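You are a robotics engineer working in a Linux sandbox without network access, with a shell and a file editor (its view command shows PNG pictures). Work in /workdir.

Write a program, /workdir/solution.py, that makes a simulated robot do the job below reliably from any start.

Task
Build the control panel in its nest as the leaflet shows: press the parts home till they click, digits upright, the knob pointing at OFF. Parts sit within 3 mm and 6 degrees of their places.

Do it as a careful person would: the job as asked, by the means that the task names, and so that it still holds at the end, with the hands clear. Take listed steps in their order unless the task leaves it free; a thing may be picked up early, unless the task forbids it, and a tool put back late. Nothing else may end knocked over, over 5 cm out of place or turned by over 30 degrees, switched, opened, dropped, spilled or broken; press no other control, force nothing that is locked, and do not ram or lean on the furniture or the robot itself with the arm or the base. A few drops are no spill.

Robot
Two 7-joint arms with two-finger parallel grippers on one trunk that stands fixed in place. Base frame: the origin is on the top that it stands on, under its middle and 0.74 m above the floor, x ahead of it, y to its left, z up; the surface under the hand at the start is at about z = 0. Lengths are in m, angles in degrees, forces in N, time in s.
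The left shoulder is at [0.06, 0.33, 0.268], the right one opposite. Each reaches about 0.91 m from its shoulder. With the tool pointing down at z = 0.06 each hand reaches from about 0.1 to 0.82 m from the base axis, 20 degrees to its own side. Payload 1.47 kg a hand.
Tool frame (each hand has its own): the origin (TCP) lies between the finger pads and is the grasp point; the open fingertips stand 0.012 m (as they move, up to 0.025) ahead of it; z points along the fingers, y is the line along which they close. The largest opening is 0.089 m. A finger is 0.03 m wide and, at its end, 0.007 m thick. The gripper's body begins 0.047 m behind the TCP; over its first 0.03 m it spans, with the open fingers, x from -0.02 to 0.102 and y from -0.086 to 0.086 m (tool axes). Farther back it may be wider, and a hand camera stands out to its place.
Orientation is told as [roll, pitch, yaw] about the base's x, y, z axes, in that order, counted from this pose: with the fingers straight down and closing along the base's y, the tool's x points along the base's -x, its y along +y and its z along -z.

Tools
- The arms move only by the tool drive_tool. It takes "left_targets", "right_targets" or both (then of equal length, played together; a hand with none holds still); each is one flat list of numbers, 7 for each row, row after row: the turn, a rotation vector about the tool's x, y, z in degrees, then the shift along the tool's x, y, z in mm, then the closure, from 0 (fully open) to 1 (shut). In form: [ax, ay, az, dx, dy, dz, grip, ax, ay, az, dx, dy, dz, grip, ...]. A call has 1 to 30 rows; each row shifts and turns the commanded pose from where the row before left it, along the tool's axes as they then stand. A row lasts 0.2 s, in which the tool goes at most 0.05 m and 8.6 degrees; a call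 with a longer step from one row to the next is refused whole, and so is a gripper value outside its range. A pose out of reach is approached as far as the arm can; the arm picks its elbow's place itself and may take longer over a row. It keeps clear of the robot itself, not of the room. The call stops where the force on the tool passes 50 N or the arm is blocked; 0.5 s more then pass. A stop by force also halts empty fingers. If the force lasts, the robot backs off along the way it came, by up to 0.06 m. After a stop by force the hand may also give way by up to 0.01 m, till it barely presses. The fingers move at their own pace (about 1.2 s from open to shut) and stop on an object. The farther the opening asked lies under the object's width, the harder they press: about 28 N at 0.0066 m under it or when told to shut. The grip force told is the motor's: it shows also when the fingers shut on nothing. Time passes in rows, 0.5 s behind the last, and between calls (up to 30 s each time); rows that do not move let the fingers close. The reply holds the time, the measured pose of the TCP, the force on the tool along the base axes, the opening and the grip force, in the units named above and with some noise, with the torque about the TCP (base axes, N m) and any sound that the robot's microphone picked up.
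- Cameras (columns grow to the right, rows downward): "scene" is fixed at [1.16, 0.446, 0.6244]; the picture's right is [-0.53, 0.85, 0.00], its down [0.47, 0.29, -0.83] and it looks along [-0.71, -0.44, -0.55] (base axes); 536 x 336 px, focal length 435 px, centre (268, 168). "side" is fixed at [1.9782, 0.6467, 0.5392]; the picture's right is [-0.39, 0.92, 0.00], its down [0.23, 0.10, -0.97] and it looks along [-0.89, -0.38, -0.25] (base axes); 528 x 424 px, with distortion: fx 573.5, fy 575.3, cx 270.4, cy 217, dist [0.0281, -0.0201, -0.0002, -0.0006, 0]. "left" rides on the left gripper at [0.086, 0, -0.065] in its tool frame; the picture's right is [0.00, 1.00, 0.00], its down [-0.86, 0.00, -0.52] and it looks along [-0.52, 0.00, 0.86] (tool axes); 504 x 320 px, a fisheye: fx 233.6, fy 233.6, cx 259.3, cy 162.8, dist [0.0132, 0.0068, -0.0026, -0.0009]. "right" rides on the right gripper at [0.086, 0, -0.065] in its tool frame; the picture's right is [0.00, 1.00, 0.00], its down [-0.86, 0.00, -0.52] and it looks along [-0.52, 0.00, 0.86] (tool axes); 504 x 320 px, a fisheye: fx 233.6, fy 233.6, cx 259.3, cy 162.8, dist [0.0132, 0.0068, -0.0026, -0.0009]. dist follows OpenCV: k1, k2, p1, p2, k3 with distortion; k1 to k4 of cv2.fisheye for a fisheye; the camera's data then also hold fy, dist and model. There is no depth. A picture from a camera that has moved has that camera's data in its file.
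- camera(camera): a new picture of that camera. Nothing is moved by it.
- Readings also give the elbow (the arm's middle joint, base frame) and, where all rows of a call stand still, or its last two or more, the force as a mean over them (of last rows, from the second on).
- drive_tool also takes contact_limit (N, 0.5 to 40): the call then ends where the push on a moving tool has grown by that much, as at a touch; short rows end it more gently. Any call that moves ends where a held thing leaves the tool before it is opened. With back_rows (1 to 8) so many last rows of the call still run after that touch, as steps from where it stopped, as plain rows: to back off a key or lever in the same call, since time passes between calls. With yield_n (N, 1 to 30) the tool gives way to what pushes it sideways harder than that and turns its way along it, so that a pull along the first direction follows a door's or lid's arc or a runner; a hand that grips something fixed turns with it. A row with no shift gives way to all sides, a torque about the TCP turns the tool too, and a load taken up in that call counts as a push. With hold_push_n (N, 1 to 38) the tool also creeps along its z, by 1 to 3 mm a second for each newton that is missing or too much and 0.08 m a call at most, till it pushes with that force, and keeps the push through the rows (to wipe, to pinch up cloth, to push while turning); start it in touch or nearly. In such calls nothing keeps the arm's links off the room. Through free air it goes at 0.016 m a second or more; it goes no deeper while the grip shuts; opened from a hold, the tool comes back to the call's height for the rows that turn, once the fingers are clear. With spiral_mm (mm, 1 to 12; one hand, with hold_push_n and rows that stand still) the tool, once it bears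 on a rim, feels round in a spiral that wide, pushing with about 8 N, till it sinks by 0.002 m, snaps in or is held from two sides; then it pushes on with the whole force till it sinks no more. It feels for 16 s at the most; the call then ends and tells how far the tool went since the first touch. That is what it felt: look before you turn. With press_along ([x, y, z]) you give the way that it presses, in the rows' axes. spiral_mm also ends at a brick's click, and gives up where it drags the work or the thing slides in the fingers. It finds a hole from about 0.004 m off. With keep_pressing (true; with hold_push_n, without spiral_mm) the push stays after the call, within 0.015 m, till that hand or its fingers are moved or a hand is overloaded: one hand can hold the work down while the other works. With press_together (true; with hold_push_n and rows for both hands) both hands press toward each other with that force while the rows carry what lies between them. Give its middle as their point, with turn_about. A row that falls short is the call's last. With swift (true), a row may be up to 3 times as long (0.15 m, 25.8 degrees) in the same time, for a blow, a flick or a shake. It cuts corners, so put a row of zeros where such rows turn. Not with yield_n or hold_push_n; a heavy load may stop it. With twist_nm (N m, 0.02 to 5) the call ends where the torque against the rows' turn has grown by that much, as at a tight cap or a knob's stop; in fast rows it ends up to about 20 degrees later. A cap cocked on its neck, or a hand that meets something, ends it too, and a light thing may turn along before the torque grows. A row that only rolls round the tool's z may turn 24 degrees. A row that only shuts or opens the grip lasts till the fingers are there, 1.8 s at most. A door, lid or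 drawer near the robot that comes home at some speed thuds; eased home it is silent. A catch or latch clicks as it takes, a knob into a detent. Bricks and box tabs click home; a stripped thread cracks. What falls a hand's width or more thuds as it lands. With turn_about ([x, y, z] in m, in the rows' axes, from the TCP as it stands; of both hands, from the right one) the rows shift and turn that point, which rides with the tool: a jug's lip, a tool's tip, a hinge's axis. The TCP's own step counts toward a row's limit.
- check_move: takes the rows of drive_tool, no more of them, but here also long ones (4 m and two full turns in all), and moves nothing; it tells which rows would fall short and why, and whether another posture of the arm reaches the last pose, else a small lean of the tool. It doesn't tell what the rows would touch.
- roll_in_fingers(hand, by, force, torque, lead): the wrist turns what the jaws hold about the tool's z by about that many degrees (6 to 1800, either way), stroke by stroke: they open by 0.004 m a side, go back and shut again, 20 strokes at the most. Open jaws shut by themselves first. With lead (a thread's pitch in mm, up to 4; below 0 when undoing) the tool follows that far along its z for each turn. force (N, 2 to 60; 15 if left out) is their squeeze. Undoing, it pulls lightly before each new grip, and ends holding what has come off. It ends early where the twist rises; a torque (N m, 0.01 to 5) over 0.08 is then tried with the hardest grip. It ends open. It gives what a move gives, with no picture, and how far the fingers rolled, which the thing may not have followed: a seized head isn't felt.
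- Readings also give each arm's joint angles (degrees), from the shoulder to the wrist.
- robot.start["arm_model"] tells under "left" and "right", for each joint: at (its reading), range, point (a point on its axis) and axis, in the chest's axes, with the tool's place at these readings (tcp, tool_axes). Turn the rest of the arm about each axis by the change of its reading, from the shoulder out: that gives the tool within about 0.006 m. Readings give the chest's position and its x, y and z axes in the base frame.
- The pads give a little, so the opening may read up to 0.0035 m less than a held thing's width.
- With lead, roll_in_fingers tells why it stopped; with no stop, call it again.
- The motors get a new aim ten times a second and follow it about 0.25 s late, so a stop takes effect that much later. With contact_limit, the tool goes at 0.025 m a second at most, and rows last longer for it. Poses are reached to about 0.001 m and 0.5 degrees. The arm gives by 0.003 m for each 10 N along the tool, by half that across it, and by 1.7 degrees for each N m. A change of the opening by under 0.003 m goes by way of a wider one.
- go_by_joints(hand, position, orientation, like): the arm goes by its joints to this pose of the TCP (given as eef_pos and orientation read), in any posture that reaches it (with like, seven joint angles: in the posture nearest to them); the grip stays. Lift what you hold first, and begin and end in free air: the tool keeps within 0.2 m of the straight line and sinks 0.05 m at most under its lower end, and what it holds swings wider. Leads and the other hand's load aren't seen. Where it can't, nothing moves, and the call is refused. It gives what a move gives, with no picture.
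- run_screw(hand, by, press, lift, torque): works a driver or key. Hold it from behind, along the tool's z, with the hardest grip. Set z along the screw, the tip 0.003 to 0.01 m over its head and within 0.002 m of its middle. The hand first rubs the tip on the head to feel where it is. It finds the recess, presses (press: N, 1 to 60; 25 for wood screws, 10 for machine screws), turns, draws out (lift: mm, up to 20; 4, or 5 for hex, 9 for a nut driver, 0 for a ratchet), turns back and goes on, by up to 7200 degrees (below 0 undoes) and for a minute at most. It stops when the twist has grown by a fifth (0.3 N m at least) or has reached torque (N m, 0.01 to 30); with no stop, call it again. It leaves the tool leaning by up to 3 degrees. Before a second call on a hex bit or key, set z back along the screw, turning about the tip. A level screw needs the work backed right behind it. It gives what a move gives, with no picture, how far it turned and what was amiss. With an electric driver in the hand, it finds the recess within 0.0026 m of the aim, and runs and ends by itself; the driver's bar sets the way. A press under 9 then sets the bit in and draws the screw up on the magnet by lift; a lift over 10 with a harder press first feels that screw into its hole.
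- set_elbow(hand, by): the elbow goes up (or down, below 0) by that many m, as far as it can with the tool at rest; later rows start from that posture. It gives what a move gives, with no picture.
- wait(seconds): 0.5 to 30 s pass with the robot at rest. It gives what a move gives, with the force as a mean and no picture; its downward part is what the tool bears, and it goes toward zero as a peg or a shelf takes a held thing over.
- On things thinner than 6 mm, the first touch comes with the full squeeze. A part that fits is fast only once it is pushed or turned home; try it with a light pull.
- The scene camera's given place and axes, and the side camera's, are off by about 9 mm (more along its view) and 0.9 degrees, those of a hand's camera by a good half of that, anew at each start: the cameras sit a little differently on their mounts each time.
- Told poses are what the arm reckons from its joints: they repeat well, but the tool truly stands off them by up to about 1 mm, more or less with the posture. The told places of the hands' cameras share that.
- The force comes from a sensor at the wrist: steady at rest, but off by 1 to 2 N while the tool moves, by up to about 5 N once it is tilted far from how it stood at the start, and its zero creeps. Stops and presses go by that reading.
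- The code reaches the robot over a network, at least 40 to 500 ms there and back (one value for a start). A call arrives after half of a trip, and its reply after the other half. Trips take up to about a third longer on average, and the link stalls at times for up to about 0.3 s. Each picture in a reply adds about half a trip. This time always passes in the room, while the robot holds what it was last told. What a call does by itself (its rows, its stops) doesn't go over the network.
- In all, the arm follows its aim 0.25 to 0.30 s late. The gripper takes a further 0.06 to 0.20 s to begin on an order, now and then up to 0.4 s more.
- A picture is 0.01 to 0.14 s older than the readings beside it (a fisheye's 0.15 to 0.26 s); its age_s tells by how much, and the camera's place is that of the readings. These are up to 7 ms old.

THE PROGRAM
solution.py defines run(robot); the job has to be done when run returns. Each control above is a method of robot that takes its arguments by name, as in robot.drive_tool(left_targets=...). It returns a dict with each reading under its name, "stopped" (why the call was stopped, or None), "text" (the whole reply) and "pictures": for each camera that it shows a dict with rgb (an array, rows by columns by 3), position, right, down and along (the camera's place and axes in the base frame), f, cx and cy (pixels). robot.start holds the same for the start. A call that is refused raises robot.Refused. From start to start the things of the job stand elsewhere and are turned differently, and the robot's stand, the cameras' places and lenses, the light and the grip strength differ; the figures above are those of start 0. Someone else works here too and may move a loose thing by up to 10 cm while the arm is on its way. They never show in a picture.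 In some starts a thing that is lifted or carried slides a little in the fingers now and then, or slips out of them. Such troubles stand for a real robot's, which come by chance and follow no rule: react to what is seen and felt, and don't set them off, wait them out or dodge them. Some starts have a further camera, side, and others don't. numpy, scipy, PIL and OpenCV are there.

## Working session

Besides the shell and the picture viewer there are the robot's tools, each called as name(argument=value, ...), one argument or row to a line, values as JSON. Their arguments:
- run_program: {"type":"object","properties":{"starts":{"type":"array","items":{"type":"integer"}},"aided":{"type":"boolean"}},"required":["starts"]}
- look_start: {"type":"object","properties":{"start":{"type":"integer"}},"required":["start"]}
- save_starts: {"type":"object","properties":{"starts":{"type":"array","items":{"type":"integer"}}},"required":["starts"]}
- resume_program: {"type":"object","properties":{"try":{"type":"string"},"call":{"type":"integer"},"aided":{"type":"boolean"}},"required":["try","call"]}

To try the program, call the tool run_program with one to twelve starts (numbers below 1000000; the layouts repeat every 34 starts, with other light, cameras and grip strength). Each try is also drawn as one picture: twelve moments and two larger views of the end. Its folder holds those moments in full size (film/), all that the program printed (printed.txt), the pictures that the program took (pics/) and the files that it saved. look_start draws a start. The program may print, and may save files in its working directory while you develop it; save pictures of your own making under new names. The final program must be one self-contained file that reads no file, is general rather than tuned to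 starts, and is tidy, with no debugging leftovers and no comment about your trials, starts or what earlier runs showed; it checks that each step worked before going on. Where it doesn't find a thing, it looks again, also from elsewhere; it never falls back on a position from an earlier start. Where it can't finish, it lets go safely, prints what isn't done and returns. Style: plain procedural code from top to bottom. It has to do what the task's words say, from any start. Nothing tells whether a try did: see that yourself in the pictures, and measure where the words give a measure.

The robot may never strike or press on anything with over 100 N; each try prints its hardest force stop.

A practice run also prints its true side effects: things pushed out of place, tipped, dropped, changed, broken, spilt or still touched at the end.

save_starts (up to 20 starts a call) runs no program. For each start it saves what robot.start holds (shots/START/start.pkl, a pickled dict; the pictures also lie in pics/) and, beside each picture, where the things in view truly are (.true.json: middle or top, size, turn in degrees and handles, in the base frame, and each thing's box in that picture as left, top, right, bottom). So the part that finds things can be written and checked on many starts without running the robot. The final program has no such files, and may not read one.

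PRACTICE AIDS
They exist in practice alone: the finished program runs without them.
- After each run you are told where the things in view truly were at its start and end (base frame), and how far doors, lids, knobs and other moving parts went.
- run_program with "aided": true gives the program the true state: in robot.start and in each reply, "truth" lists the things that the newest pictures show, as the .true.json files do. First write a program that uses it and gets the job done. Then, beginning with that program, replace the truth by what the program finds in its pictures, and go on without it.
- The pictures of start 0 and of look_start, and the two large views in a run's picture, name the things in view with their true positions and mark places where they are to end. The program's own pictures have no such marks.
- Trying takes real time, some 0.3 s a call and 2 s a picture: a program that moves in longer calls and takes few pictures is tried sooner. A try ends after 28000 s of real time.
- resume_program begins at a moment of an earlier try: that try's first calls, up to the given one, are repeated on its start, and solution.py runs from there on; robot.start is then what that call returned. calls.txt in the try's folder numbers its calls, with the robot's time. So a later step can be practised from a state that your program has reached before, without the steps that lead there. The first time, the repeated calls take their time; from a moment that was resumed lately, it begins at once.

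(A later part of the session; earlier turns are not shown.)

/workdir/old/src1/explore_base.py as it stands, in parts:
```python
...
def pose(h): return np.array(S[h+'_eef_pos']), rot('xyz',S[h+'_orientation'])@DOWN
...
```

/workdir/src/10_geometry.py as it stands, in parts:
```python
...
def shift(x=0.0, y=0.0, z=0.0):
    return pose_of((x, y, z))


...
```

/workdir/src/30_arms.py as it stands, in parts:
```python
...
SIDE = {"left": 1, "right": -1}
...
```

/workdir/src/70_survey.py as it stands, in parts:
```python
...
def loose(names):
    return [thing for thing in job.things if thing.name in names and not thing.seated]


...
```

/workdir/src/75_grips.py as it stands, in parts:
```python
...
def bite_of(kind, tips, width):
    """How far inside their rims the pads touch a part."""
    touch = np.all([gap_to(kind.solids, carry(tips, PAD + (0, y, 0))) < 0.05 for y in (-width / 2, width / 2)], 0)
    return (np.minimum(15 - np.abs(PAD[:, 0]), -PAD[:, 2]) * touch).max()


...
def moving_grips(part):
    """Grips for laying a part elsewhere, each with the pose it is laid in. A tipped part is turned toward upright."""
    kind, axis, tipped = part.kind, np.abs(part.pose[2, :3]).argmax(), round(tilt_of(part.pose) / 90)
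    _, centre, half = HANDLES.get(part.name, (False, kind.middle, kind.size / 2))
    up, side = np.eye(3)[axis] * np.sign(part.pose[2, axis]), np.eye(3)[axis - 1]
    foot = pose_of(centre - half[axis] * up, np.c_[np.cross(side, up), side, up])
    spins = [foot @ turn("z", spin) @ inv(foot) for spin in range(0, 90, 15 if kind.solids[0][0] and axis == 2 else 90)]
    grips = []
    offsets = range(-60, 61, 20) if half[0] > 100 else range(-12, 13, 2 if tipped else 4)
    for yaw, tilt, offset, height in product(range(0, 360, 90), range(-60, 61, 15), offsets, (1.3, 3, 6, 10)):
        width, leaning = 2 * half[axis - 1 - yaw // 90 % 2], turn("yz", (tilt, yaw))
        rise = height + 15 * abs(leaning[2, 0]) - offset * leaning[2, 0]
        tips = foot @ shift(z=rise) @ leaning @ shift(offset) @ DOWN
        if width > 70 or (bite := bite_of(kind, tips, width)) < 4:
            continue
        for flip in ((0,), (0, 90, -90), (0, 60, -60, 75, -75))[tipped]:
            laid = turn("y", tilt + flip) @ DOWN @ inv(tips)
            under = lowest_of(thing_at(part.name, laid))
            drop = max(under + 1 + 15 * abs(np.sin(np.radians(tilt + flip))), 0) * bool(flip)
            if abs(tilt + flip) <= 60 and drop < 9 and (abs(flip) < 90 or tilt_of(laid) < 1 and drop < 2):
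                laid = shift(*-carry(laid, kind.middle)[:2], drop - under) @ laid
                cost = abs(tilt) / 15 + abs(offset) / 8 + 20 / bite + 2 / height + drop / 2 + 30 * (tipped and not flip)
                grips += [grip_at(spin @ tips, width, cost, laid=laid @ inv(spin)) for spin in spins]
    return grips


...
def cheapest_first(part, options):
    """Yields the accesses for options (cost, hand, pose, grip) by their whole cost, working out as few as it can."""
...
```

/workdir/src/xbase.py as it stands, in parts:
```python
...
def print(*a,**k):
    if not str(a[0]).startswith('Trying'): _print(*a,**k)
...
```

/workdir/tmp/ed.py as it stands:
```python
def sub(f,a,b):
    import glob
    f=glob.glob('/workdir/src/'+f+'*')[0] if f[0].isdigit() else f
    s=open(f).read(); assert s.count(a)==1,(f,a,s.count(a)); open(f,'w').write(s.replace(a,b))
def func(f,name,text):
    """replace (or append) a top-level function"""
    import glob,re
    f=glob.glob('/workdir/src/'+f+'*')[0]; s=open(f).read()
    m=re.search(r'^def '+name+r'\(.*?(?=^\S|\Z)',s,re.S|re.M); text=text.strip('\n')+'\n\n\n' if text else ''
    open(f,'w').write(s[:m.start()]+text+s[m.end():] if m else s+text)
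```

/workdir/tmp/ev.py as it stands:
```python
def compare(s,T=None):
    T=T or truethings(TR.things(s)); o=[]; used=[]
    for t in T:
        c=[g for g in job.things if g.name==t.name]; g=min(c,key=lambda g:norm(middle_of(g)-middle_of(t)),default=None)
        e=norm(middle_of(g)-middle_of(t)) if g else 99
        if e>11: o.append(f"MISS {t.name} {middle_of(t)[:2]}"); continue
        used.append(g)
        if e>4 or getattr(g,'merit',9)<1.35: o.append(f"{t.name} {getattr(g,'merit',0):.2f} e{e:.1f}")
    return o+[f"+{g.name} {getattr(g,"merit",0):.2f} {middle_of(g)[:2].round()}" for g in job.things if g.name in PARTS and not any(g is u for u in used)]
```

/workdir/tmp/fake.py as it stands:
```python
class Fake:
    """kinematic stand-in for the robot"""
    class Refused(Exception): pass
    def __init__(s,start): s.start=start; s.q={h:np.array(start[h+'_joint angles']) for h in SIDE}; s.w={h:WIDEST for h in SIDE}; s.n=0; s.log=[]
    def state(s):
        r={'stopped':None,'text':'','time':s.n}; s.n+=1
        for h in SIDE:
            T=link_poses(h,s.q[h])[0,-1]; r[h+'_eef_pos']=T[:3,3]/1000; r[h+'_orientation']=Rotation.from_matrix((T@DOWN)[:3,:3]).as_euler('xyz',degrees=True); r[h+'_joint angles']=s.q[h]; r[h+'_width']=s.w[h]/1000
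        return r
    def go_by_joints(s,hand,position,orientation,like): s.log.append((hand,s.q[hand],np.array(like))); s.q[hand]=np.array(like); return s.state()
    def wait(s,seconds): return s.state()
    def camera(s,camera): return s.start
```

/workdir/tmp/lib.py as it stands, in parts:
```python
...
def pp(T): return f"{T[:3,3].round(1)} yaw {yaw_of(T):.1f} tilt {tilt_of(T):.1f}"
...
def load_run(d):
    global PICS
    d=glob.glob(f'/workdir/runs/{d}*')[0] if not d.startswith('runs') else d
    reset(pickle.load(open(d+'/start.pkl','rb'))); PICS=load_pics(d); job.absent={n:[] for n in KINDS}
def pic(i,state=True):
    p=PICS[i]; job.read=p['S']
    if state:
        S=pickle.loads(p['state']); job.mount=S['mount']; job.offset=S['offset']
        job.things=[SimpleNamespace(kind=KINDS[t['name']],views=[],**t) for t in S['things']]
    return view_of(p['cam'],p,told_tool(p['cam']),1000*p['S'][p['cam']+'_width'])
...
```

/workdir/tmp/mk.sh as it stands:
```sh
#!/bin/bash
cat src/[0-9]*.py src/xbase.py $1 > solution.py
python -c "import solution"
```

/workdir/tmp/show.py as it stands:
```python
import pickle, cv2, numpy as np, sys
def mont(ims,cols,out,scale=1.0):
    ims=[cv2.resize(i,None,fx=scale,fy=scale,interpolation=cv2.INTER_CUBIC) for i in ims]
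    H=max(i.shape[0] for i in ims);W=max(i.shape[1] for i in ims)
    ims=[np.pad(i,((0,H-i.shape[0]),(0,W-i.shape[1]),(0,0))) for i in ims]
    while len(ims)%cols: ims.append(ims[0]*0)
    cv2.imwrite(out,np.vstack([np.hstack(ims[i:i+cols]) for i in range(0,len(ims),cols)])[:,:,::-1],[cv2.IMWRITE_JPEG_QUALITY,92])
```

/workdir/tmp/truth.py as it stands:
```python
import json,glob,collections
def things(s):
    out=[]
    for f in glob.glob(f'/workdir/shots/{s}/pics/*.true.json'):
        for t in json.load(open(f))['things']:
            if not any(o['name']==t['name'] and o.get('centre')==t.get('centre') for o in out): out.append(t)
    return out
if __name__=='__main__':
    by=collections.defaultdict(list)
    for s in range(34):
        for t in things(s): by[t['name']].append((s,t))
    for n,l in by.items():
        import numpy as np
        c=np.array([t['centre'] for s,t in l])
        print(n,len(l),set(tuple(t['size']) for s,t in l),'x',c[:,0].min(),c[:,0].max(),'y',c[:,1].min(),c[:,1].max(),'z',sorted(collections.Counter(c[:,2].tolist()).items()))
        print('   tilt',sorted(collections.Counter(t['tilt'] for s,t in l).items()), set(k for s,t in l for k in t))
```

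```bash
cd /workdir && time python tmp/t4.py 2>&1 | cut -c1-400
```

```text
22 113 [rela 0>0 t15 0+0 4s] [rela 0>0 t45 0+0 4s] [disp 0>0 t15 0+0 4s] [ring 0>0 t45 0+0 6s] [grey 0>0 t15 1+0 12s] ?grey button
8 123 [rela 0>0 t45 0+0 4s] [disp 0>0 t15 0+0 4s] [grey 0>0 t15 1+0 28s] [grey 0>0 t30 1+0 18s]
9 119 [boar 0>0 t0 0+0 3s] [buzz 0>0 t30 0+0 4s] [rela 0>0 t15 0+0 3s] [ring 0>0 t15 0+0 4s]
10 128 [boar 0>0 t0 0+0 3s] [rela 0>0 t30 0+0 4s] [gree 90>90 t15 0+0 5s] [gree 90>0 t60 0+0 4s]
16 115 [hous 1>0 t15 2+0 4s] [rela 0>0 t15 2+0 6s] [rela 0>0 t30 0+0 5s]
21 149 [buzz 0>0 t15 0+0 5s] [grey 180>120 t0 0+0 3s] [grey 90>0 t60 3+0 4s] [gree 90>90 t0 2+0 4s] [gree 90>0 t60 2+0 4s] [wind 0>0 t30 1+0 7s]
24 140 [boar 13>0 t13 0+0 4s] [buzz 0>0 t15 0+0 5s] [rela 0>0 t15 0+0 5s] [ring 0>0 t15 0+0 5s] [grey 180>120 t0 0+0 3s] [grey 90>0 t60 0+0 5s] [gree 0>0 t15 1+0 14s]
28 125 [boar 0>0 t0 0+4 4s] [rela 0>0 t15 0+0 5s] [disp 0>0 t15 0+0 5s] [ring 0>0 t15 0+0 5s] [wind 0>0 t15 1+0 5s]
26 150 [rela 0>0 t15 1+0 6s] [rela 0>0 t15 0+0 6s] [disp 0>0 t15 1+0 6s] [ring 0>0 t30 1+0 10s] [grey 0>0 t15 1+0 13s] [grey 0>0 t15 1+0 9s] [grey 0>0 t15 1+0 23s] STUCK green button (2s) ?green button [wind 0>0 t15 1+0 6s]
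33 126 [ring 0>0 t30 0+0 6s] [grey 0>0 t15 1+0 27s] [gree 0>0 t15 1+0 13s]
real	6m2.676s
user	11m14.346s
sys	0m0.658s
```

```bash
cd /workdir && cat > tmp/e.py <<'E'
from ed import *
sub('75','''range(-12, 13, 2 if tipped else 4)''','''range(-12, 13, 2) if tipped else (-10, -8, -4, 0, 4, 8, 10)''')
sub('75','''bite_of(kind, tips, width)) < 4:''','''bite_of(kind, tips, width)) < 3 + bool(tipped):''')
sub('75','''20 / bite + 2''','''20 / bite + 5 * (bite < 4) + 2''')
E
PYTHONPATH=tmp python tmp/e.py && tmp/mk.sh && cat > tmp/c.py <<'E'
exec(open('tmp/lib.py').read())
load_run('026_start26'); pic(146); p=loose(['green button'])[0]; P=p.pose
for d in (1,0,-1,-2,-3):
    p.pose=shift(0.4*d,0.92*d)@P
    t=next(cheapest_first(p,[(g.cost,h,p.pose,g) for g in moving_grips(p) for h in SIDE]),None); print(d,t and (t.hand,pp(t.pose@t.grip.tool),t.grip.cost,t.cost,t.opening))
E
python tmp/c.py
```

```text
1 ('right', '[  99.5 -243.6   30.4] yaw 63.3 tilt 150.0', np.float64(7.371794871794872), np.float64(2.621640861270442), np.float64(31.0))
0 ('right', '[ 100.7 -241.4   30.4] yaw 63.3 tilt 150.0', np.float64(9.538461538461538), np.float64(1.5203946333732041), np.float64(31.0))
-1 ('right', '[ 100.3 -242.3   30.4] yaw 63.3 tilt 150.0', np.float64(9.538461538461538), np.float64(1.7947609576494816), np.float64(31.0))
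-2 ('right', '[  99.9 -243.2   30.4] yaw 63.3 tilt 150.0', np.float64(9.538461538461538), np.float64(2.3466296041611994), np.float64(31.0))
-3 ('right', '[  99.5 -244.2   30.4] yaw 63.3 tilt 150.0', np.float64(9.538461538461538), np.float64(3.066939555965126), np.float64(31.0))
```

run_program(
  starts=[41,44,46,49,51,53,54,60,67],
  aided=true,
)

```text
start 41: the program ran to its end; ended at 1471 s after 772 calls; force stops 0; side effects: none; picture: runs/029_start41/film.png
truly, at the start (base frame, m): panel housing middle [0.469, 0.077, 0.015], turned 180.0 degrees; circuit board middle [0.64, -0.174, 0.033], turned -168.0 degrees; light ring middle [0.656, 0.189, 0.013], turned -44.0 degrees; relay middle [0.661, -0.092, 0.009], turned -156.0 degrees; relay middle [0.615, 0.024, 0.009], turned -18.0 degrees; display module middle [0.468, 0.168, 0.01], turned -105.0 degrees; buzzer middle [0.685, -0.049, 0.009], turned 38.0 degrees; fascia middle [0.295, -0.183, 0.016], turned 179.0 degrees; red power button middle [0.231, -0.068, 0.009], turned -97.0 degrees; grey option button middle [0.268, 0.178, 0.009], turned 113.0 degrees; grey option button middle [0.293, 0.05, 0.009], turned 56.0 degrees; grey option button middle [0.281, -0.06, 0.009], turned 153.0 degrees; grey option button middle [0.278, -0.1, 0.009], turned 66.0 degrees; grey option button middle [0.288, 0.142, 0.009], turned -69.0 degrees; green start button middle [0.416, 0.147, 0.009], turned -96.0 degrees; display window middle [0.153, -0.098, 0.006], turned 26.0 degrees
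truly, at the end (base frame, m): panel housing middle [0.47, -0.051, 0.027], turned 0.0 degrees; circuit board middle [0.469, -0.051, 0.04], turned 180.0 degrees; light ring middle [0.541, -0.051, 0.035], turned 155.0 degrees; relay middle [0.349, -0.062, 0.033], turned 0.0 degrees; relay middle [0.587, -0.062, 0.033], turned 1.0 degrees; display module middle [0.429, -0.062, 0.034], turned -180.0 degrees; buzzer middle [0.381, -0.062, 0.033], turned -121.0 degrees; fascia middle [0.47, -0.051, 0.042], turned -180.0 degrees; red power button middle [0.59, -0.035, 0.049], turned 113.0 degrees; grey option button middle [0.468, -0.035, 0.049], turned -9.0 degrees; grey option button middle [0.442, -0.035, 0.049], turned 148.0 degrees; grey option button middle [0.416, -0.035, 0.049], turned 153.0 degrees; grey option button middle [0.39, -0.035, 0.049], turned -136.0 degrees; grey option button middle [0.494, -0.035, 0.049], turned 8.0 degrees; green start button middle [0.352, -0.035, 0.049], turned -59.0 degrees; display window middle [0.43, -0.062, 0.05], turned 0.0 degrees
KNOB 2.0
The panel is built.
MB 345 seated 17 hitches 3 cpu 258

start 44: the program ran to its end; ended at 2764 s after 1207 calls; force stops 0; side effects: none; picture: runs/029_start44/film.png
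truly, at the start (base frame, m): panel housing middle [0.443, 0.199, 0.015], turned 1.0 degrees; circuit board middle [0.511, -0.144, 0.033], turned 108.0 degrees; light ring middle [0.701, -0.014, 0.013], turned 105.0 degrees; relay middle [0.68, -0.273, 0.009], turned 33.0 degrees; relay middle [0.836, 0.037, 0.009], turned -94.0 degrees; display module middle [0.703, -0.096, 0.01], turned 27.0 degrees; buzzer middle [0.637, -0.224, 0.009], turned 162.0 degrees; fascia middle [0.254, -0.18, 0.016], turned -158.0 degrees; red power button middle [0.237, -0.072, 0.009], turned -45.0 degrees; grey option button middle [0.161, -0.059, 0.009], turned 23.0 degrees; grey option button middle [0.199, 0.215, 0.009], turned -81.0 degrees; grey option button middle [0.256, -0.036, 0.009], turned -140.0 degrees; grey option button middle [0.436, 0.021, 0.009], turned 28.0 degrees; grey option button middle [0.25, 0.08, 0.009], turned -161.0 degrees; green start button middle [0.184, 0.26, 0.009], turned 115.0 degrees; display window middle [0.477, -0.213, 0.006], turned 62.0 degrees
truly, at the end (base frame, m): panel housing middle [0.47, -0.05, 0.027], turned -180.0 degrees; circuit board middle [0.469, -0.05, 0.04], turned -180.0 degrees; light ring middle [0.542, -0.051, 0.035], turned -56.0 degrees; relay middle [0.35, -0.062, 0.033], turned 0.0 degrees; relay middle [0.588, -0.061, 0.033], turned -179.0 degrees; display module middle [0.43, -0.061, 0.034], turned -180.0 degrees; buzzer middle [0.382, -0.061, 0.033], turned 108.0 degrees; fascia middle [0.47, -0.05, 0.042], turned -180.0 degrees; red power button middle [0.589, -0.034, 0.049], turned 8.0 degrees; grey option button middle [0.467, -0.034, 0.049], turned -179.0 degrees; grey option button middle [0.493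, -0.034, 0.049], turned -87.0 degrees; grey option button middle [0.415, -0.034, 0.049], turned -3.0 degrees; grey option button middle [0.441, -0.034, 0.049], turned 114.0 degrees; grey option button middle [0.389, -0.034, 0.049], turned -4.0 degrees; green start button middle [0.351, -0.034, 0.049], turned -57.0 degrees; display window middle [0.43, -0.061, 0.05], turned -180.0 degrees
KNOB 0.1
The panel is built.
MB 427 seated 17 hitches 4 cpu 645

start 46: the program ran to its end; ended at 1334 s after 686 calls; force stops 0; side effects: none; picture: runs/029_start46/film.png
truly, at the start (base frame, m): panel housing middle [0.419, 0.167, 0.015], turned 32.0 degrees; circuit board middle [0.56, -0.186, 0.031], turned 94.0 degrees; light ring middle [0.626, 0.088, 0.013], turned -82.0 degrees; relay middle [0.731, 0.134, 0.009], turned 151.0 degrees; relay middle [0.682, -0.226, 0.009], turned -7.0 degrees; display module middle [0.783, -0.035, 0.01], turned 51.0 degrees; buzzer middle [0.682, 0.16, 0.009], turned 67.0 degrees; fascia middle [0.43, -0.203, 0.014], turned 103.0 degrees; red power button middle [0.192, 0.23, 0.009], turned 110.0 degrees; grey option button middle [0.232, 0.1, 0.009], turned -103.0 degrees; grey option button middle [0.15, 0.213, 0.009], turned 105.0 degrees; grey option button middle [0.2, -0.066, 0.009], turned 148.0 degrees; grey option button middle [0.168, -0.168, 0.009], turned 28.0 degrees; grey option button middle [0.107, -0.109, 0.009], turned -121.0 degrees; green start button middle [0.319, 0.02, 0.009], turned -94.0 degrees; display window middle [0.232, 0.172, 0.006], turned -47.0 degrees
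truly, at the end (base frame, m): panel housing middle [0.47, -0.05, 0.027], turned 180.0 degrees; circuit board middle [0.47, -0.05, 0.04], turned -180.0 degrees; light ring middle [0.542, -0.05, 0.035], turned 39.0 degrees; relay middle [0.588, -0.061, 0.033], turned -180.0 degrees; relay middle [0.35, -0.061, 0.033], turned 1.0 degrees; display module middle [0.43, -0.061, 0.034], turned 180.0 degrees; buzzer middle [0.382, -0.061, 0.033], turned -49.0 degrees; fascia middle [0.47, -0.05, 0.042], turned -180.0 degrees; red power button middle [0.59, -0.034, 0.049], turned 12.0 degrees; grey option button middle [0.494, -0.034, 0.049], turned -63.0 degrees; grey option button middle [0.416, -0.034, 0.049], turned 103.0 degrees; grey option button middle [0.39, -0.034, 0.049], turned 98.0 degrees; grey option button middle [0.468, -0.034, 0.049], turned -150.0 degrees; grey option button middle [0.442, -0.034, 0.049], turned -68.0 degrees; green start button middle [0.352, -0.034, 0.049], turned 174.0 degrees; display window middle [0.43, -0.061, 0.05], turned 0.0 degrees
KNOB 2.2
The panel is built.
MB 344 seated 17 hitches 0 cpu 223

start 49: the program ran to its end; ended at 1097 s after 647 calls; force stops 0; side effects: none; picture: runs/029_start49/film.png
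truly, at the start (base frame, m): panel housing middle [0.509, 0.222, 0.015], turned 3.0 degrees; circuit board middle [0.685, -0.163, 0.024], turned 72.0 degrees; light ring middle [0.849, -0.029, 0.013], turned 104.0 degrees; relay middle [0.635, 0.153, 0.009], turned 136.0 degrees; relay middle [0.675, 0.16, 0.009], turned 167.0 degrees; display module middle [0.577, 0.128, 0.01], turned -120.0 degrees; buzzer middle [0.808, 0.09, 0.009], turned -117.0 degrees; fascia middle [0.462, -0.083, 0.016], turned -80.0 degrees; red power button middle [0.394, 0.161, 0.009], turned 169.0 degrees; grey option button middle [0.34, 0.137, 0.009], turned 134.0 degrees; grey option button middle [0.252, -0.027, 0.009], turned -174.0 degrees; grey option button middle [0.267, 0.227, 0.009], turned -162.0 degrees; grey option button middle [0.38, 0.115, 0.009], turned 80.0 degrees; grey option button middle [0.343, -0.248, 0.009], turned 121.0 degrees; green start button middle [0.132, -0.096, 0.009], turned -118.0 degrees; display window middle [0.316, 0.196, 0.006], turned 56.0 degrees
truly, at the end (base frame, m): panel housing middle [0.519, 0.001, 0.027], turned 180.0 degrees; circuit board middle [0.52, 0.001, 0.04], turned 180.0 degrees; light ring middle [0.592, 0.0, 0.035], turned -143.0 degrees; relay middle [0.638, -0.011, 0.033], turned 1.0 degrees; relay middle [0.4, -0.01, 0.033], turned 180.0 degrees; display module middle [0.48, -0.01, 0.034], turned -180.0 degrees; buzzer middle [0.432, -0.01, 0.033], turned 88.0 degrees; fascia middle [0.519, 0.001, 0.042], turned -180.0 degrees; red power button middle [0.639, 0.017, 0.049], turned -152.0 degrees; grey option button middle [0.491, 0.016, 0.049], turned 16.0 degrees; grey option button middle [0.543, 0.017,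 0.049], turned -146.0 degrees; grey option button middle [0.517, 0.017, 0.049], turned -116.0 degrees; grey option button middle [0.439, 0.016, 0.049], turned -29.0 degrees; grey option button middle [0.465, 0.016, 0.049], turned 34.0 degrees; green start button middle [0.401, 0.016, 0.049], turned 78.0 degrees; display window middle [0.479, -0.011, 0.05], turned -180.0 degrees
KNOB 0.2
The panel is built.
MB 344 seated 17 hitches 0 cpu 205

start 51: the program ran to its end; ended at 1284 s after 748 calls; force stops 0; side effects: none; picture: runs/029_start51/film.png
truly, at the start (base frame, m): panel housing middle [0.576, 0.112, 0.015], turned 177.0 degrees; circuit board middle [0.653, -0.149, 0.028], turned -30.0 degrees; light ring middle [0.896, -0.154, 0.013], turned 77.0 degrees; relay middle [0.808, 0.238, 0.009], turned -132.0 degrees; relay middle [0.886, 0.07, 0.009], turned -147.0 degrees; display module middle [0.803, 0.028, 0.01], turned 173.0 degrees; buzzer middle [0.663, 0.243, 0.009], turned 165.0 degrees; fascia middle [0.349, -0.121, 0.016], turned -177.0 degrees; red power button middle [0.245, 0.224, 0.009], turned 126.0 degrees; grey option button middle [0.516, 0.212, 0.009], turned -175.0 degrees; grey option button middle [0.255, -0.024, 0.009], turned 167.0 degrees; grey option button middle [0.095, 0.088, 0.009], turned 19.0 degrees; grey option button middle [0.195, 0.129, 0.009], turned -86.0 degrees; green start button middle [0.265, -0.225, 0.009], turned -126.0 degrees; display window middle [0.323, 0.269, 0.006], turned -156.0 degrees; program knob middle [0.428, -0.239, 0.01], turned 65.0 degrees
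truly, at the end (base frame, m): panel housing middle [0.52, 0.0, 0.027], turned 0.0 degrees; circuit board middle [0.52, 0.001, 0.04], turned 180.0 degrees; light ring middle [0.592, 0.001, 0.035], turned -76.0 degrees; relay middle [0.638, -0.01, 0.033], turned -180.0 degrees; relay middle [0.4, -0.01, 0.033], turned 180.0 degrees; display module middle [0.48, -0.01, 0.034], turned -180.0 degrees; buzzer middle [0.432, -0.01, 0.033], turned 100.0 degrees; fascia middle [0.52, 0.0, 0.042], turned 180.0 degrees; red power button middle [0.64, 0.016, 0.049], turned 75.0 degrees; grey option button middle [0.544, 0.016, 0.049], turned -55.0 degrees; grey option button middle [0.466, 0.017, 0.049], turned 80.0 degrees; grey option button middle [0.492, 0.017, 0.049], turned -36.0 degrees; grey option button middle [0.518, 0.016, 0.049], turned -117.0 degrees; grey option button middle [0.44, 0.017, 0.049], turned -167.0 degrees; green start button middle [0.402, 0.017, 0.049], turned 180.0 degrees; display window middle [0.48, -0.01, 0.05], turned -180.0 degrees
truly, parts that move: bench meter range knob turns from 0 (shut) to 180 (open) degrees: 0 at the start, 0 to 0 on the way, 0 at the end
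KNOB -0.2
The panel is built.
MB 345 seated 17 hitches 3 cpu 244

start 53: the program ran to its end; ended at 1453 s after 737 calls; force stops 0; side effects: none; picture: runs/029_start53/film.png
truly, at the start (base frame, m): panel housing middle [0.503, 0.131, 0.015], turned -179.0 degrees; circuit board middle [0.817, -0.104, 0.027], turned -5.0 degrees; light ring middle [0.788, 0.106, 0.013], turned 164.0 degrees; relay middle [0.549, -0.237, 0.009], turned -140.0 degrees; relay middle [0.803, 0.016, 0.009], turned -130.0 degrees; display module middle [0.797, -0.027, 0.01], turned -176.0 degrees; buzzer middle [0.692, 0.131, 0.009], turned -88.0 degrees; fascia middle [0.388, -0.158, 0.013], turned -122.0 degrees; red power button middle [0.26, 0.256, 0.009], turned -122.0 degrees; grey option button middle [0.162, -0.064, 0.009], turned 4.0 degrees; grey option button middle [0.579, 0.202, 0.009], turned -147.0 degrees; grey option button middle [0.38, 0.236, 0.009], turned 118.0 degrees; grey option button middle [0.431, 0.207, 0.009], turned 39.0 degrees; grey option button middle [0.083, 0.015, 0.009], turned -90.0 degrees; green start button middle [0.543, 0.074, 0.009], turned -156.0 degrees; display window middle [0.247, 0.172, 0.006], turned 62.0 degrees
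truly, at the end (base frame, m): panel housing middle [0.52, 0.0, 0.027], turned 0.0 degrees; circuit board middle [0.52, 0.0, 0.04], turned 180.0 degrees; light ring middle [0.591, -0.001, 0.035], turned -8.0 degrees; relay middle [0.4, -0.011, 0.033], turned -179.0 degrees; relay middle [0.638, -0.012, 0.033], turned 179.0 degrees; display module middle [0.48, -0.011, 0.034], turned -179.0 degrees; fascia middle [0.52, 0.0, 0.042], turned 180.0 degrees; red power button middle [0.64, 0.016, 0.049], turned -155.0 degrees; grey option button middle [0.544, 0.016, 0.049], turned 85.0 degrees; grey option button middle [0.466, 0.016, 0.049], turned 119.0 degrees; grey option button middle [0.518, 0.016, 0.049], turned -151.0 degrees; grey option button middle [0.44, 0.016, 0.049], turned -22.0 degrees; grey option button middle [0.492, 0.016, 0.049], turned 151.0 degrees; green start button middle [0.402, 0.016, 0.049], turned 111.0 degrees; display window middle [0.48, -0.011, 0.05], turned -180.0 degrees; program knob middle [0.592, -0.001, 0.058], turned -179.0 degrees
KNOB 0.7
The panel is built.
MB 346 seated 17 hitches 2 cpu 252

start 54: the program ran to its end; ended at 1363 s after 726 calls; force stops 0; side effects: none; picture: runs/029_start54/film.png
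truly, at the start (base frame, m): panel housing middle [0.464, 0.064, 0.015], turned 178.0 degrees; circuit board middle [0.64, -0.252, 0.028], turned -147.0 degrees; light ring middle [0.733, 0.121, 0.013], turned 125.0 degrees; relay middle [0.586, 0.187, 0.009], turned 83.0 degrees; relay middle [0.832, 0.093, 0.009], turned -25.0 degrees; display module middle [0.519, 0.147, 0.01], turned 82.0 degrees; buzzer middle [0.884, -0.121, 0.009], turned -130.0 degrees; fascia middle [0.312, -0.2, 0.016], turned -11.0 degrees; red power button middle [0.356, 0.202, 0.009], turned 59.0 degrees; grey option button middle [0.485, 0.207, 0.009], turned 146.0 degrees; grey option button middle [0.105, 0.084, 0.009], turned -32.0 degrees; grey option button middle [0.393, 0.197, 0.009], turned 97.0 degrees; grey option button middle [0.426, 0.174, 0.009], turned -170.0 degrees; grey option button middle [0.259, -0.06, 0.009], turned 152.0 degrees; green start button middle [0.269, 0.205, 0.009], turned -166.0 degrees; display window middle [0.141, 0.212, 0.006], turned -3.0 degrees
truly, at the end (base frame, m): panel housing middle [0.47, -0.05, 0.027], turned 0.0 degrees; circuit board middle [0.469, -0.05, 0.04], turned -180.0 degrees; light ring middle [0.541, -0.05, 0.035], turned -169.0 degrees; relay middle [0.587, -0.061, 0.033], turned -180.0 degrees; relay middle [0.349, -0.061, 0.033], turned -179.0 degrees; display module middle [0.429, -0.061, 0.034], turned 180.0 degrees; buzzer middle [0.381, -0.061, 0.033], turned -179.0 degrees; fascia middle [0.47, -0.05, 0.042], turned 180.0 degrees; red power button middle [0.59, -0.034, 0.049], turned -147.0 degrees; grey option button middle [0.416, -0.034, 0.049], turned 89.0 degrees; grey option button middle [0.494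, -0.034, 0.049], turned -178.0 degrees; grey option button middle [0.39, -0.034, 0.049], turned -97.0 degrees; grey option button middle [0.468, -0.034, 0.049], turned 57.0 degrees; grey option button middle [0.442, -0.034, 0.049], turned -122.0 degrees; green start button middle [0.352, -0.033, 0.049], turned -17.0 degrees; display window middle [0.43, -0.061, 0.05], turned 0.0 degrees
KNOB 2.4
The panel is built.
MB 345 seated 17 hitches 3 cpu 233

start 60: the program ran to its end; ended at 2080 s after 1100 calls; force stops 0; side effects: none; picture: runs/029_start60/film.png
truly, at the start (base frame, m): panel housing middle [0.139, 0.071, 0.015], turned 98.0 degrees; circuit board middle [0.379, 0.338, 0.023], turned 95.0 degrees; light ring middle [0.149, 0.387, 0.013], turned -9.0 degrees; relay middle [0.231, 0.362, 0.009], turned -156.0 degrees; relay middle [0.235, 0.278, 0.009], turned 119.0 degrees; display module middle [0.013, 0.156, 0.01], turned -66.0 degrees; buzzer middle [0.166, 0.25, 0.009], turned 37.0 degrees; fascia middle [0.388, -0.088, 0.01], turned 22.0 degrees; red power button middle [0.2, -0.168, 0.007], turned 24.0 degrees; grey option button middle [0.125, -0.186, 0.009], turned -90.0 degrees; grey option button middle [0.217, -0.39, 0.009], turned 176.0 degrees; grey option button middle [0.13, -0.141, 0.009], turned -118.0 degrees; grey option button middle [0.457, -0.215, 0.009], turned 146.0 degrees; grey option button middle [0.048, 0.063, 0.009], turned -144.0 degrees; green start button middle [0.092, -0.258, 0.009], turned -153.0 degrees; display window middle [0.064, -0.162, 0.006], turned -154.0 degrees
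truly, at the end (base frame, m): panel housing middle [0.251, 0.069, 0.027], turned 90.0 degrees; circuit board middle [0.25, 0.069, 0.04], turned -90.0 degrees; light ring middle [0.25, 0.141, 0.035], turned 139.0 degrees; relay middle [0.261, 0.187, 0.033], turned -89.0 degrees; relay middle [0.262, -0.051, 0.033], turned -89.0 degrees; display module middle [0.261, 0.029, 0.034], turned -90.0 degrees; buzzer middle [0.261, -0.019, 0.033], turned -11.0 degrees; fascia middle [0.251, 0.069, 0.042], turned -90.0 degrees; red power button middle [0.234, 0.189, 0.049], turned -174.0 degrees; grey option button middle [0.235, 0.067, 0.049], turned -106.0 degrees; grey option button middle [0.235, -0.011, 0.049], turned -59.0 degrees; grey option button middle [0.235, 0.041, 0.049], turned -74.0 degrees; grey option button middle [0.234, 0.093, 0.049], turned 168.0 degrees; grey option button middle [0.235, 0.015, 0.049], turned -8.0 degrees; green start button middle [0.235, -0.049, 0.049], turned -100.0 degrees; display window middle [0.262, 0.029, 0.05], turned 91.0 degrees
KNOB -0.7
The panel is built.
MB 345 seated 17 hitches 4 cpu 423

start 67: the program ran to its end; ended at 1283 s after 695 calls; force stops 0; side effects: none; picture: runs/029_start67/film.png
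truly, at the start (base frame, m): panel housing middle [0.419, 0.127, 0.015], turned 180.0 degrees; circuit board middle [0.544, -0.128, 0.033], turned -173.0 degrees; light ring middle [0.838, 0.013, 0.013], turned -147.0 degrees; relay middle [0.655, 0.019, 0.009], turned -92.0 degrees; relay middle [0.63, 0.1, 0.009], turned -133.0 degrees; display module middle [0.532, -0.225, 0.01], turned 52.0 degrees; buzzer middle [0.568, -0.06, 0.009], turned -101.0 degrees; fascia middle [0.209, -0.189, 0.011], turned -14.0 degrees; grey option button middle [0.229, -0.015, 0.009], turned 29.0 degrees; grey option button middle [0.35, -0.071, 0.007], turned -2.0 degrees; grey option button middle [0.318, 0.072, 0.009], turned -91.0 degrees; grey option button middle [0.239, 0.136, 0.009], turned -19.0 degrees; grey option button middle [0.263, 0.271, 0.009], turned 92.0 degrees; green start button middle [0.161, 0.234, 0.009], turned -159.0 degrees; display window middle [0.351, 0.246, 0.006], turned 33.0 degrees; program knob middle [0.167, -0.027, 0.01], turned 9.0 degrees
truly, at the end (base frame, m): panel housing middle [0.42, 0.0, 0.027], turned 0.0 degrees; circuit board middle [0.42, 0.001, 0.04], turned -180.0 degrees; light ring middle [0.492, 0.001, 0.035], turned -6.0 degrees; relay middle [0.3, -0.011, 0.033], turned 1.0 degrees; relay middle [0.538, -0.01, 0.033], turned 0.0 degrees; display module middle [0.38, -0.01, 0.034], turned -180.0 degrees; buzzer middle [0.332, -0.011, 0.033], turned 79.0 degrees; fascia middle [0.42, 0.0, 0.042], turned -180.0 degrees; red power button middle [0.54, 0.017, 0.049], turned -149.0 degrees; grey option button middle [0.392, 0.016, 0.049], turned -151.0 degrees; grey option button middle [0.34, 0.016, 0.049], turned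 38.0 degrees; grey option button middle [0.366, 0.016, 0.049], turned -2.0 degrees; grey option button middle [0.418, 0.016, 0.049], turned 31.0 degrees; grey option button middle [0.444, 0.016, 0.049], turned 114.0 degrees; green start button middle [0.302, 0.016, 0.049], turned -81.0 degrees; display window middle [0.38, -0.011, 0.05], turned 0.0 degrees
truly, parts that move: bench meter range knob turns from 0 (shut) to 180 (open) degrees: 0 at the start, 0 to 0 on the way, 0 at the end
KNOB 0.1
The panel is built.
MB 345 seated 17 hitches 0 cpu 243
```

```bash
cd /workdir && cp -r src old/src_c7 && for d in runs/029_*; do echo $d; grep -E "HITCH|hint| merit |gone|press True" $d/log.txt | cut -c1-170; grep -o "missing \[.*" $d/log.txt | tr '\n' ' '; echo; grep -ci "leant\|blocked" $d/trace.txt; done
```

```text
runs/029_start41
83/21  press True [-1.2 -1.1 -0.6] [0.2, 0.7, -0.1] it sank and bears again, or is held fro
111/26  press True [1.2 -2.6 4.3] [-0.3, 0.0, 0.7] it sank and bears again, or is held fro
112/26  press True [-0.4 -0.7 3.1] [4.9, -3.9, 5.7] 
120/27  press True [-1.3 0. 2.3] [7.5, -6.2, 8.3] 
121/27  press True [1.9 0.9 1.8] [-0.4, 0.0, 0.0] it sank and bears again, or is held fro
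130/28 HITCH the board won't go home
338/66  press True [-0.1 1.4 0.1] [-1.5, 0.6, 1.2] heard: snap it sank and bears again, or is held from
443/85  press True [0.1 -0.4 1.1] [-1.3, 0.7, 1.5] heard: snap it sank and bears again, or is held from
466/89 HITCH the grey button slipped out of the fingers
488/95  hint 5 [295.7 -116.2 18. ] yaw -4.9 tilt 180.0 2.26 False | true [-2.7 0.2 -2. ] tilt 90/180
702/133  press True [0.4 0.1 -0. ] [-1.6, 0.9, 1.6] heard: snap it sank and bears again, or is held from
744/141 HITCH the knob is no longer where it was
missing [] missing [] missing [] 
0
runs/029_start44
269/57 HITCH the fingers did not close on the display
275/59  merit 0.23 [687.9 -110. -0. ] yaw -77.2 tilt 0.0 | true [-23.9 -21. 0. ] tilt 0/0 yaw -78
275/59 HITCH the display is not where it was
357/73  press True [-0.1 1.7 1. ] [-0.2, 0.4, 0.3] heard: snap it sank and bears again, or is held from
431/87  press True [-1. -0.3 0.2] [-1.6, 1.0, 0.4] heard: snap it sank and bears again, or is held from
456/91 HITCH the right arm was stopped on its way
565/115 HITCH the right arm was stopped on its way
993/209  hint 19 [519.2 -1.4 12. ] yaw 138.2 tilt 0.0 1.64 True | true [3.8 -8.6 -2. ] tilt 90/0
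1118/232  press True [0.2 0.4 0.8] [0.1, 0.4, 0.3] heard: snap it sank and bears again, or is held fro
1147/237  press True [-0.4 2.2 -0.1] [-0.2, -1.3, 1.6] heard: snap it sank and bears again, or is held from
missing [] missing [] missing [] 
2
runs/029_start46
missing [] missing [] missing [] 
0
runs/029_start49
360/72  press True [-0.9 -0.2 0.2] [0.0, -0.1, 1.0] heard: snap it sank and bears again, or is held from
missing [] missing [] missing [] 
0
runs/029_start51
80/21  press True [-1.1 -1.3 -1. ] [0.4, 0.3, 0.5] it sank and bears again, or is held fro
145/34 HITCH the left arm was stopped on its way
151/36  hint 1 [598.8 104.8 0. ] yaw 106.3 tilt 0.0 3.19 False | true [-0.8 0.2 0.5] tilt 0/0
386/77 HITCH the fingers did not close on the ring
394/79  hint 1 [444.5 162. -0. ] yaw -162.2 tilt 0.0 3.26 False | true [-0.5 -1. 0. ] tilt 0/0
586/114  press True [0.7 -0. 0.7] [-0.4, 0.0, 0.8] heard: snap it sank and bears again, or is held from
664/128 HITCH the fingers did not close on the red button
missing [] missing [] missing [] 
0
runs/029_start53
94/24 HITCH the housing is no longer where it was
100/26 HITCH the housing has been moved
125/30  press True [-1. -0.9 -1.5] [0.4, 0.6, 0.6] it sank and bears again, or is held fro
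432/85  press True [-0.2 0.7 0.7] [-0.7, -0.8, 0.0] heard: snap it sank and bears again, or is held from
679/128  press True [1.5 -0.2 -0.3] [-1.4, 0.7, 1.5] heard: snap it sank and bears again, or is held from
missing [] missing [] missing [] 
0
runs/029_start54
83/21  press True [-0.2 -0.2 -1. ] [0.7, -0.8, 0.5] it sank and bears again, or is held fro
268/57 HITCH the fingers did not close on the display
274/59  hint 1 [610.2 129.6 -0. ] yaw 76.9 tilt 0.0 2.96 False | true [0.8 0.4 0. ] tilt 0/0 yaw 0
461/94  press True [0.8 0.3 0.6] [-0.4, 0.2, 0.7] heard: snap it sank and bears again, or is held fro
630/124 HITCH the window slipped out of the fingers
638/126  hint 1 [343.3 103.9 -0. ] yaw 30.4 tilt 0.0 3.04 False | true [0.7 1.1 0.5] tilt 0/0 yaw -0
694/137 HITCH the right arm was stopped on its way
missing [] missing [] missing [] 
2
runs/029_start60
70/19  gone red button [205.2 -165.1 -0. ] yaw 109.6 tilt 0.0 | true [-5.2 -2.9 -2. ] tilt 90/0
433/79 HITCH the fascia slipped out of the fingers
441/81  hint 1 [387.3 -88.4 3.2] yaw 26.2 tilt 8.1 1.88 False | true [0.2 0.5 -3.1] tilt 7/8 yaw -0
565/105  press True [-0.2 0.4 0. ] [0.9, -1.0, 1.0] heard: snap it sank and bears again, or is held from
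698/127 HITCH the right arm was stopped on its way
707/129  hint 1 [394.8 -43.2 7. ] yaw -91.6 tilt 90.0 2.41 False | true [-12.8 1.9 4. ] tilt 92/90
737/136 HITCH the fingers did not close on the grey button
762/141 HITCH the fingers did not close on the grey button
907/166  press True [-0.2 0.5 1.1] [-0.1, 0.0, 0.8] heard: snap it sank and bears again, or is held fro
1004/183  press True [-0.2 -0.5 0.4] [1.1, -1.3, 0.8] heard: snap it sank and bears again, or is held from
missing ['display', 'buzzer'] missing [] missing [] 
0
runs/029_start67
690/129  press True [0.2 0.3 -1.2] [-0.9, -0.7, 0.8] heard: snap it sank and bears again, or is held fro
missing [] missing [] missing [] 
0
```

```bash
cd /workdir && grep -i "leant\|blocked" runs/029_start44/trace.txt runs/029_start54/trace.txt | cut -c1-420; echo; awk '$1>=452 && $1<=458 || $1>=561 && $1<=567' runs/029_start44/trace.txt | cut -c1-200; awk '$1>=690 && $1<=696' runs/029_start54/trace.txt | cut -c1-200;  awk '$1==145' runs/029_start51/trace.txt | cut -c1-300; awk '$1==698' runs/029_start60/trace.txt | cut -c1-300; sed -n '/BOARD/,/BUZZ/p' runs/029_start41/log.txt | cut -c1-170
```

```text
runs/029_start44/trace.txt:565 go_by r {} [ 615.6 -508.2  759.4] [-118.8, 53.3, 57.3] w 6.0 F [-0.7, -1.4, 2.8] [-59  -2  25  89 -57 -28  96] stopped (right hand): the arm was blocked; the commanded pose is now the measured one ['the right forearm leant on something, up to 18 N', 'stops so far: 1']
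runs/029_start44/trace.txt:566 go_by r {} [ 730.4 -447.7  636.5] [-85.4, 25.0, 78.8] w 6.0 F [-0.9, -0.4, 1.8] [-28   6  14  89 -47  -1 110]  ['the right forearm leant on something, up to 11 N', 'stops so far: 1']
runs/029_start54/trace.txt:687 go_by r {} [ 134.1 -111.3   99.1] [-9.5, -7.5, 87.7] w 34.3 F [-1.0, 0.2, 0.1] [ 123  -75  -56  176  -68   76 -145] stopped (right hand): the arm was blocked (upper arm on something outside); the commanded pose is now the measured one ['the right upper arm leant on something, up to 120 N', 'hardest press of base, trunk or arm so far: 101 N', 'stops so far: 1']
runs/029_start54/trace.txt:688 go_by r {} [  66.  -123.7   98.1] [-0.1, 0.0, 108.7] w 34.3 F [-0.9, 0.2, -0.1] [ 138  -75  -59  173  -58   79 -157]  ['the right upper arm leant on something, up to 5 N', 'hardest press of base, trunk or arm so far: 101 N', 'stops so far: 1']

452 drive r {'contact_limit': 5} [250.1  78.5  33.9] [0.1, -0.2, -107.3] w 29.5 F [0.3, 0.3, -0.2] [ 63  16   2 133  -1  31  -7]  
453 drive r {} [250.2  78.2  34.4] [0.0, 0.0, -107.1] w 13.5 F [0.7, 0.3, -0.3] [ 63  16   2 133  -1  31  -7]  
454 drive r {} [249.6  78.5  99.6] [0.0, 0.0, -107.1] w 13.5 F [0.2, 0.3, -0.4] [ 62   7   3 131   0  42  -8]  
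455 go_by r {} [440.5 -36.2 139.7] [0.2, 0.0, 179.6] w 6.0 F [0.4, 0.5, -0.5] [ 38   8   0 122   0  50  38] stopped (right hand): the held thing left the tool; the commanded pose is now the measured o
456 drive r {} [440.3 -36.5 159.4] [0.2, 0.0, 179.6] w 6.0 F [0.5, 0.3, -0.3] [ 38   7   0 121   0  53  38]  
457 go_by r {} [398.6 -69.6 146.1] [0.3, 23.1, -142.1] w 6.0 F [0.2, 0.1, -0.5] [ 38 -12  -1 154  -1  15   0]  
561 go_by l {} [231.  188.4 279.5] [-21.2, 4.8, 179.6] w 29.5 F [-0.3, -0.4, -0.1] [ 44 -41  10 143 -11  91  52]  
562 go_by l {} [279.5 330.5 430.1] [0.2, -0.1, 179.8] w 29.5 F [-0.4, -0.3, 0.1] [  0 -44   0 120   0 105   0]  
563 go_by r {} [ 620.2 -390.2  620.6] [-72.6, 64.6, 101.6] w 6.0 F [-0.7, -0.3, 1.8] [-116  -36   57   92  -81  -56  142]  
564 go_by r {} [ 560.7 -435.5  792.4] [-126.2, 57.0, 55.5] w 6.0 F [-0.5, -1.4, 2.5] [-74 -14  32  91 -66 -38 112]  
565 go_by r {} [ 615.6 -508.2  759.4] [-118.8, 53.3, 57.3] w 6.0 F [-0.7, -1.4, 2.8] [-59  -2  25  89 -57 -28  96] stopped (right hand): the arm was blocked; the commanded pose is now the measured one
566 go_by r {} [ 730.4 -447.7  636.5] [-85.4, 25.0, 78.8] w 6.0 F [-0.9, -0.4, 1.8] [-28   6  14  89 -47  -1 110]  ['the right forearm leant on something, up to 11 N', 'stops so far: 1']
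567 go_by r {} [ 771.2 -284.3  445.9] [-55.5, 5.7, 84.1] w 6.0 F [-0.9, 0.5, 0.5] [ -3  14   9  90 -34  26 122]  ['stops so far: 1']
691 drive r {} [  66.6 -124.1   57.6] [0.1, -2.7, 105.3] w 34.3 F [-1.2, -0.2, 0.1] [ 133  -72  -70  177  -70   70 -154]  ['hardest press of base, trunk or arm so far: 101 N', 'stops so far: 1']
692 drive r {'contact_limit': 5} [  66.9 -123.7   34.1] [0.1, -2.7, 104.8] w 34.3 F [-1.1, 0.5, 2.8] [ 136  -66  -78  177  -78   65 -152]  ['hardest press of base, trunk or arm so far: 101 N', 'stops 
693 drive r {} [  67.1 -123.8   32.9] [0.1, -2.7, 104.8] w 50.4 F [-0.8, 0.2, 0.3] [ 136  -66  -78  177  -79   64 -152]  ['hardest press of base, trunk or arm so far: 101 N', 'stops so far: 1']
694 drive r {} [  66.7 -124.2   98.2] [0.0, -2.8, 104.8] w 50.4 F [-1.0, 0.5, 0.0] [ 133  -78  -58  175  -58   78 -156]  ['hardest press of base, trunk or arm so far: 101 N', 'stops so far: 1']
695 go_by r {} [ -3.4 -58.7 247.3] [-31.5, -11.6, 136.4] w 50.4 F [-0.7, 0.3, 0.7] [ 141  -62  -13  165  -46   70 -166]  ['hardest press of base, trunk or arm so far: 101 N', 'stops so far: 1']
696 go_by r {} [ 136.7 -151.9  126.1] [-18.2, 1.3, 26.6] w 50.4 F [-0.7, -0.2, 0.4] [ 114  -45  -36  164  -32   76 -103]  ['hardest press of base, trunk or arm so far: 101 N', 'stops so far: 1']
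145 drive l {} [526.7  53.4 138.4] [0.2, 0.3, -149.7] w 6.0 F [-0.5, 0.4, 0.1] [ 31  19   0 108   0  53  61]  
698 drive r {} [248.7 -11.3 158.8] [0.4, 0.0, -85.0] w 5.2 F [-0.2, 0.1, 0.1] [ 59 -14   1 144   0  50 -35]  
93/24 BOARD [640.3 -173.2 11.4] yaw -167.9 tilt 5.4 0.75 0.75 207 | true [-0.7 1.1 1.2] tilt 0/5 yaw -0
98/25  hover [0.2 -0.2 0.5 -4.7 -1.1 -0.1] [0.78] | true [-0.5 -0.4 0.6] tilt 0/1 yaw 0
103/25  grip [0.1 -0.7 0. -0.1 0. 0.1] 0.1
107/26  in hand [-0.2 0.1 -0.3 -0. -0.5 -0. ] [0.79] | true [-0.2 -0.4 -0. ] tilt 0/0 yaw 0
110/26  base [-0.8 0. 0. ] touch [0.5 -0. 6.9] [-0.2, 0.0, -0.3] 
111/26  press True [1.2 -2.6 4.3] [-0.3, 0.0, 0.7] it sank and bears again, or is held fro
112/26  press True [-0.4 -0.7 3.1] [4.9, -3.9, 5.7] 
116/27  in hand [0.6 0.1 -0.2 0.1 0.3 -0.2] [0.45] | true [-0.6 0.4 -3.8] tilt 4/0 yaw -0
119/27  base [0.1 0.9 -0.1] touch [-0.3 0.3 4.7] [0.1, 0.3, -0.7] 
120/27  press True [-1.3 0. 2.3] [7.5, -6.2, 8.3] 
121/27  press True [1.9 0.9 1.8] [-0.4, 0.0, 0.0] it sank and bears again, or is held fro
125/28  in hand [0. 0.1 0.3 -0.3 0.4 0.2] [0.72] | true [-0.7 -1. -2.3] tilt 5/6 yaw 0
128/28  laid [-0. -0.2 4.5 0.3 -0.1 -0.2] [0.2, -0.3, -0.1]
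130/28 HITCH the board won't go home
136/30 BOARD [640.1 -175.2 11.3] yaw -167.9 tilt 0.6 0.77 0.77 331 | true [-0.2 0.4 1.2] tilt 0/1 yaw -0
140/31  hover [-0.4 0.6 0.3 -0.5 -0.1 0. ] [0.69] | true [0.2 -0.4 0.9] tilt 0/0 yaw -0
145/31  grip [0.6 0.2 0. 0.2 0.2 -0.4] 0.1
149/32  in hand [-0.1 0.7 -0.3 0.1 0.5 0.1] [0.66] | true [0.6 -0.5 -0. ] tilt 0/1 yaw -0
153/32  base [-0.8 0.3 0.2] touch [0.1 -0. -0. ] [-0.4, -0.7, 3.7] 
154/32  press False [1.2 0.4 -0.1] [-2.8, -1.8, 10.9] 
158/33  seated [0.6 -0. 0.1] [0.6] | true [0.8 0.1 0.4] tilt 0/0 yaw -0
170/37 STOCK tray[179 15]0:1.83 fasci[296 -182]1:0.94 green[416 147]0:3.38 red b[231 -67]0:3.13 ring[656 189]0:2.99 relay[661 -92]0:2.53 relay[616 24]0:2.34 windo[153 -98
177/39 BUZZER [684.4 -49.5 -0. ] yaw -19.8 tilt 0.0 0.79 2.13 397 | true [0.6 0.5 0.5] tilt 0/0
```

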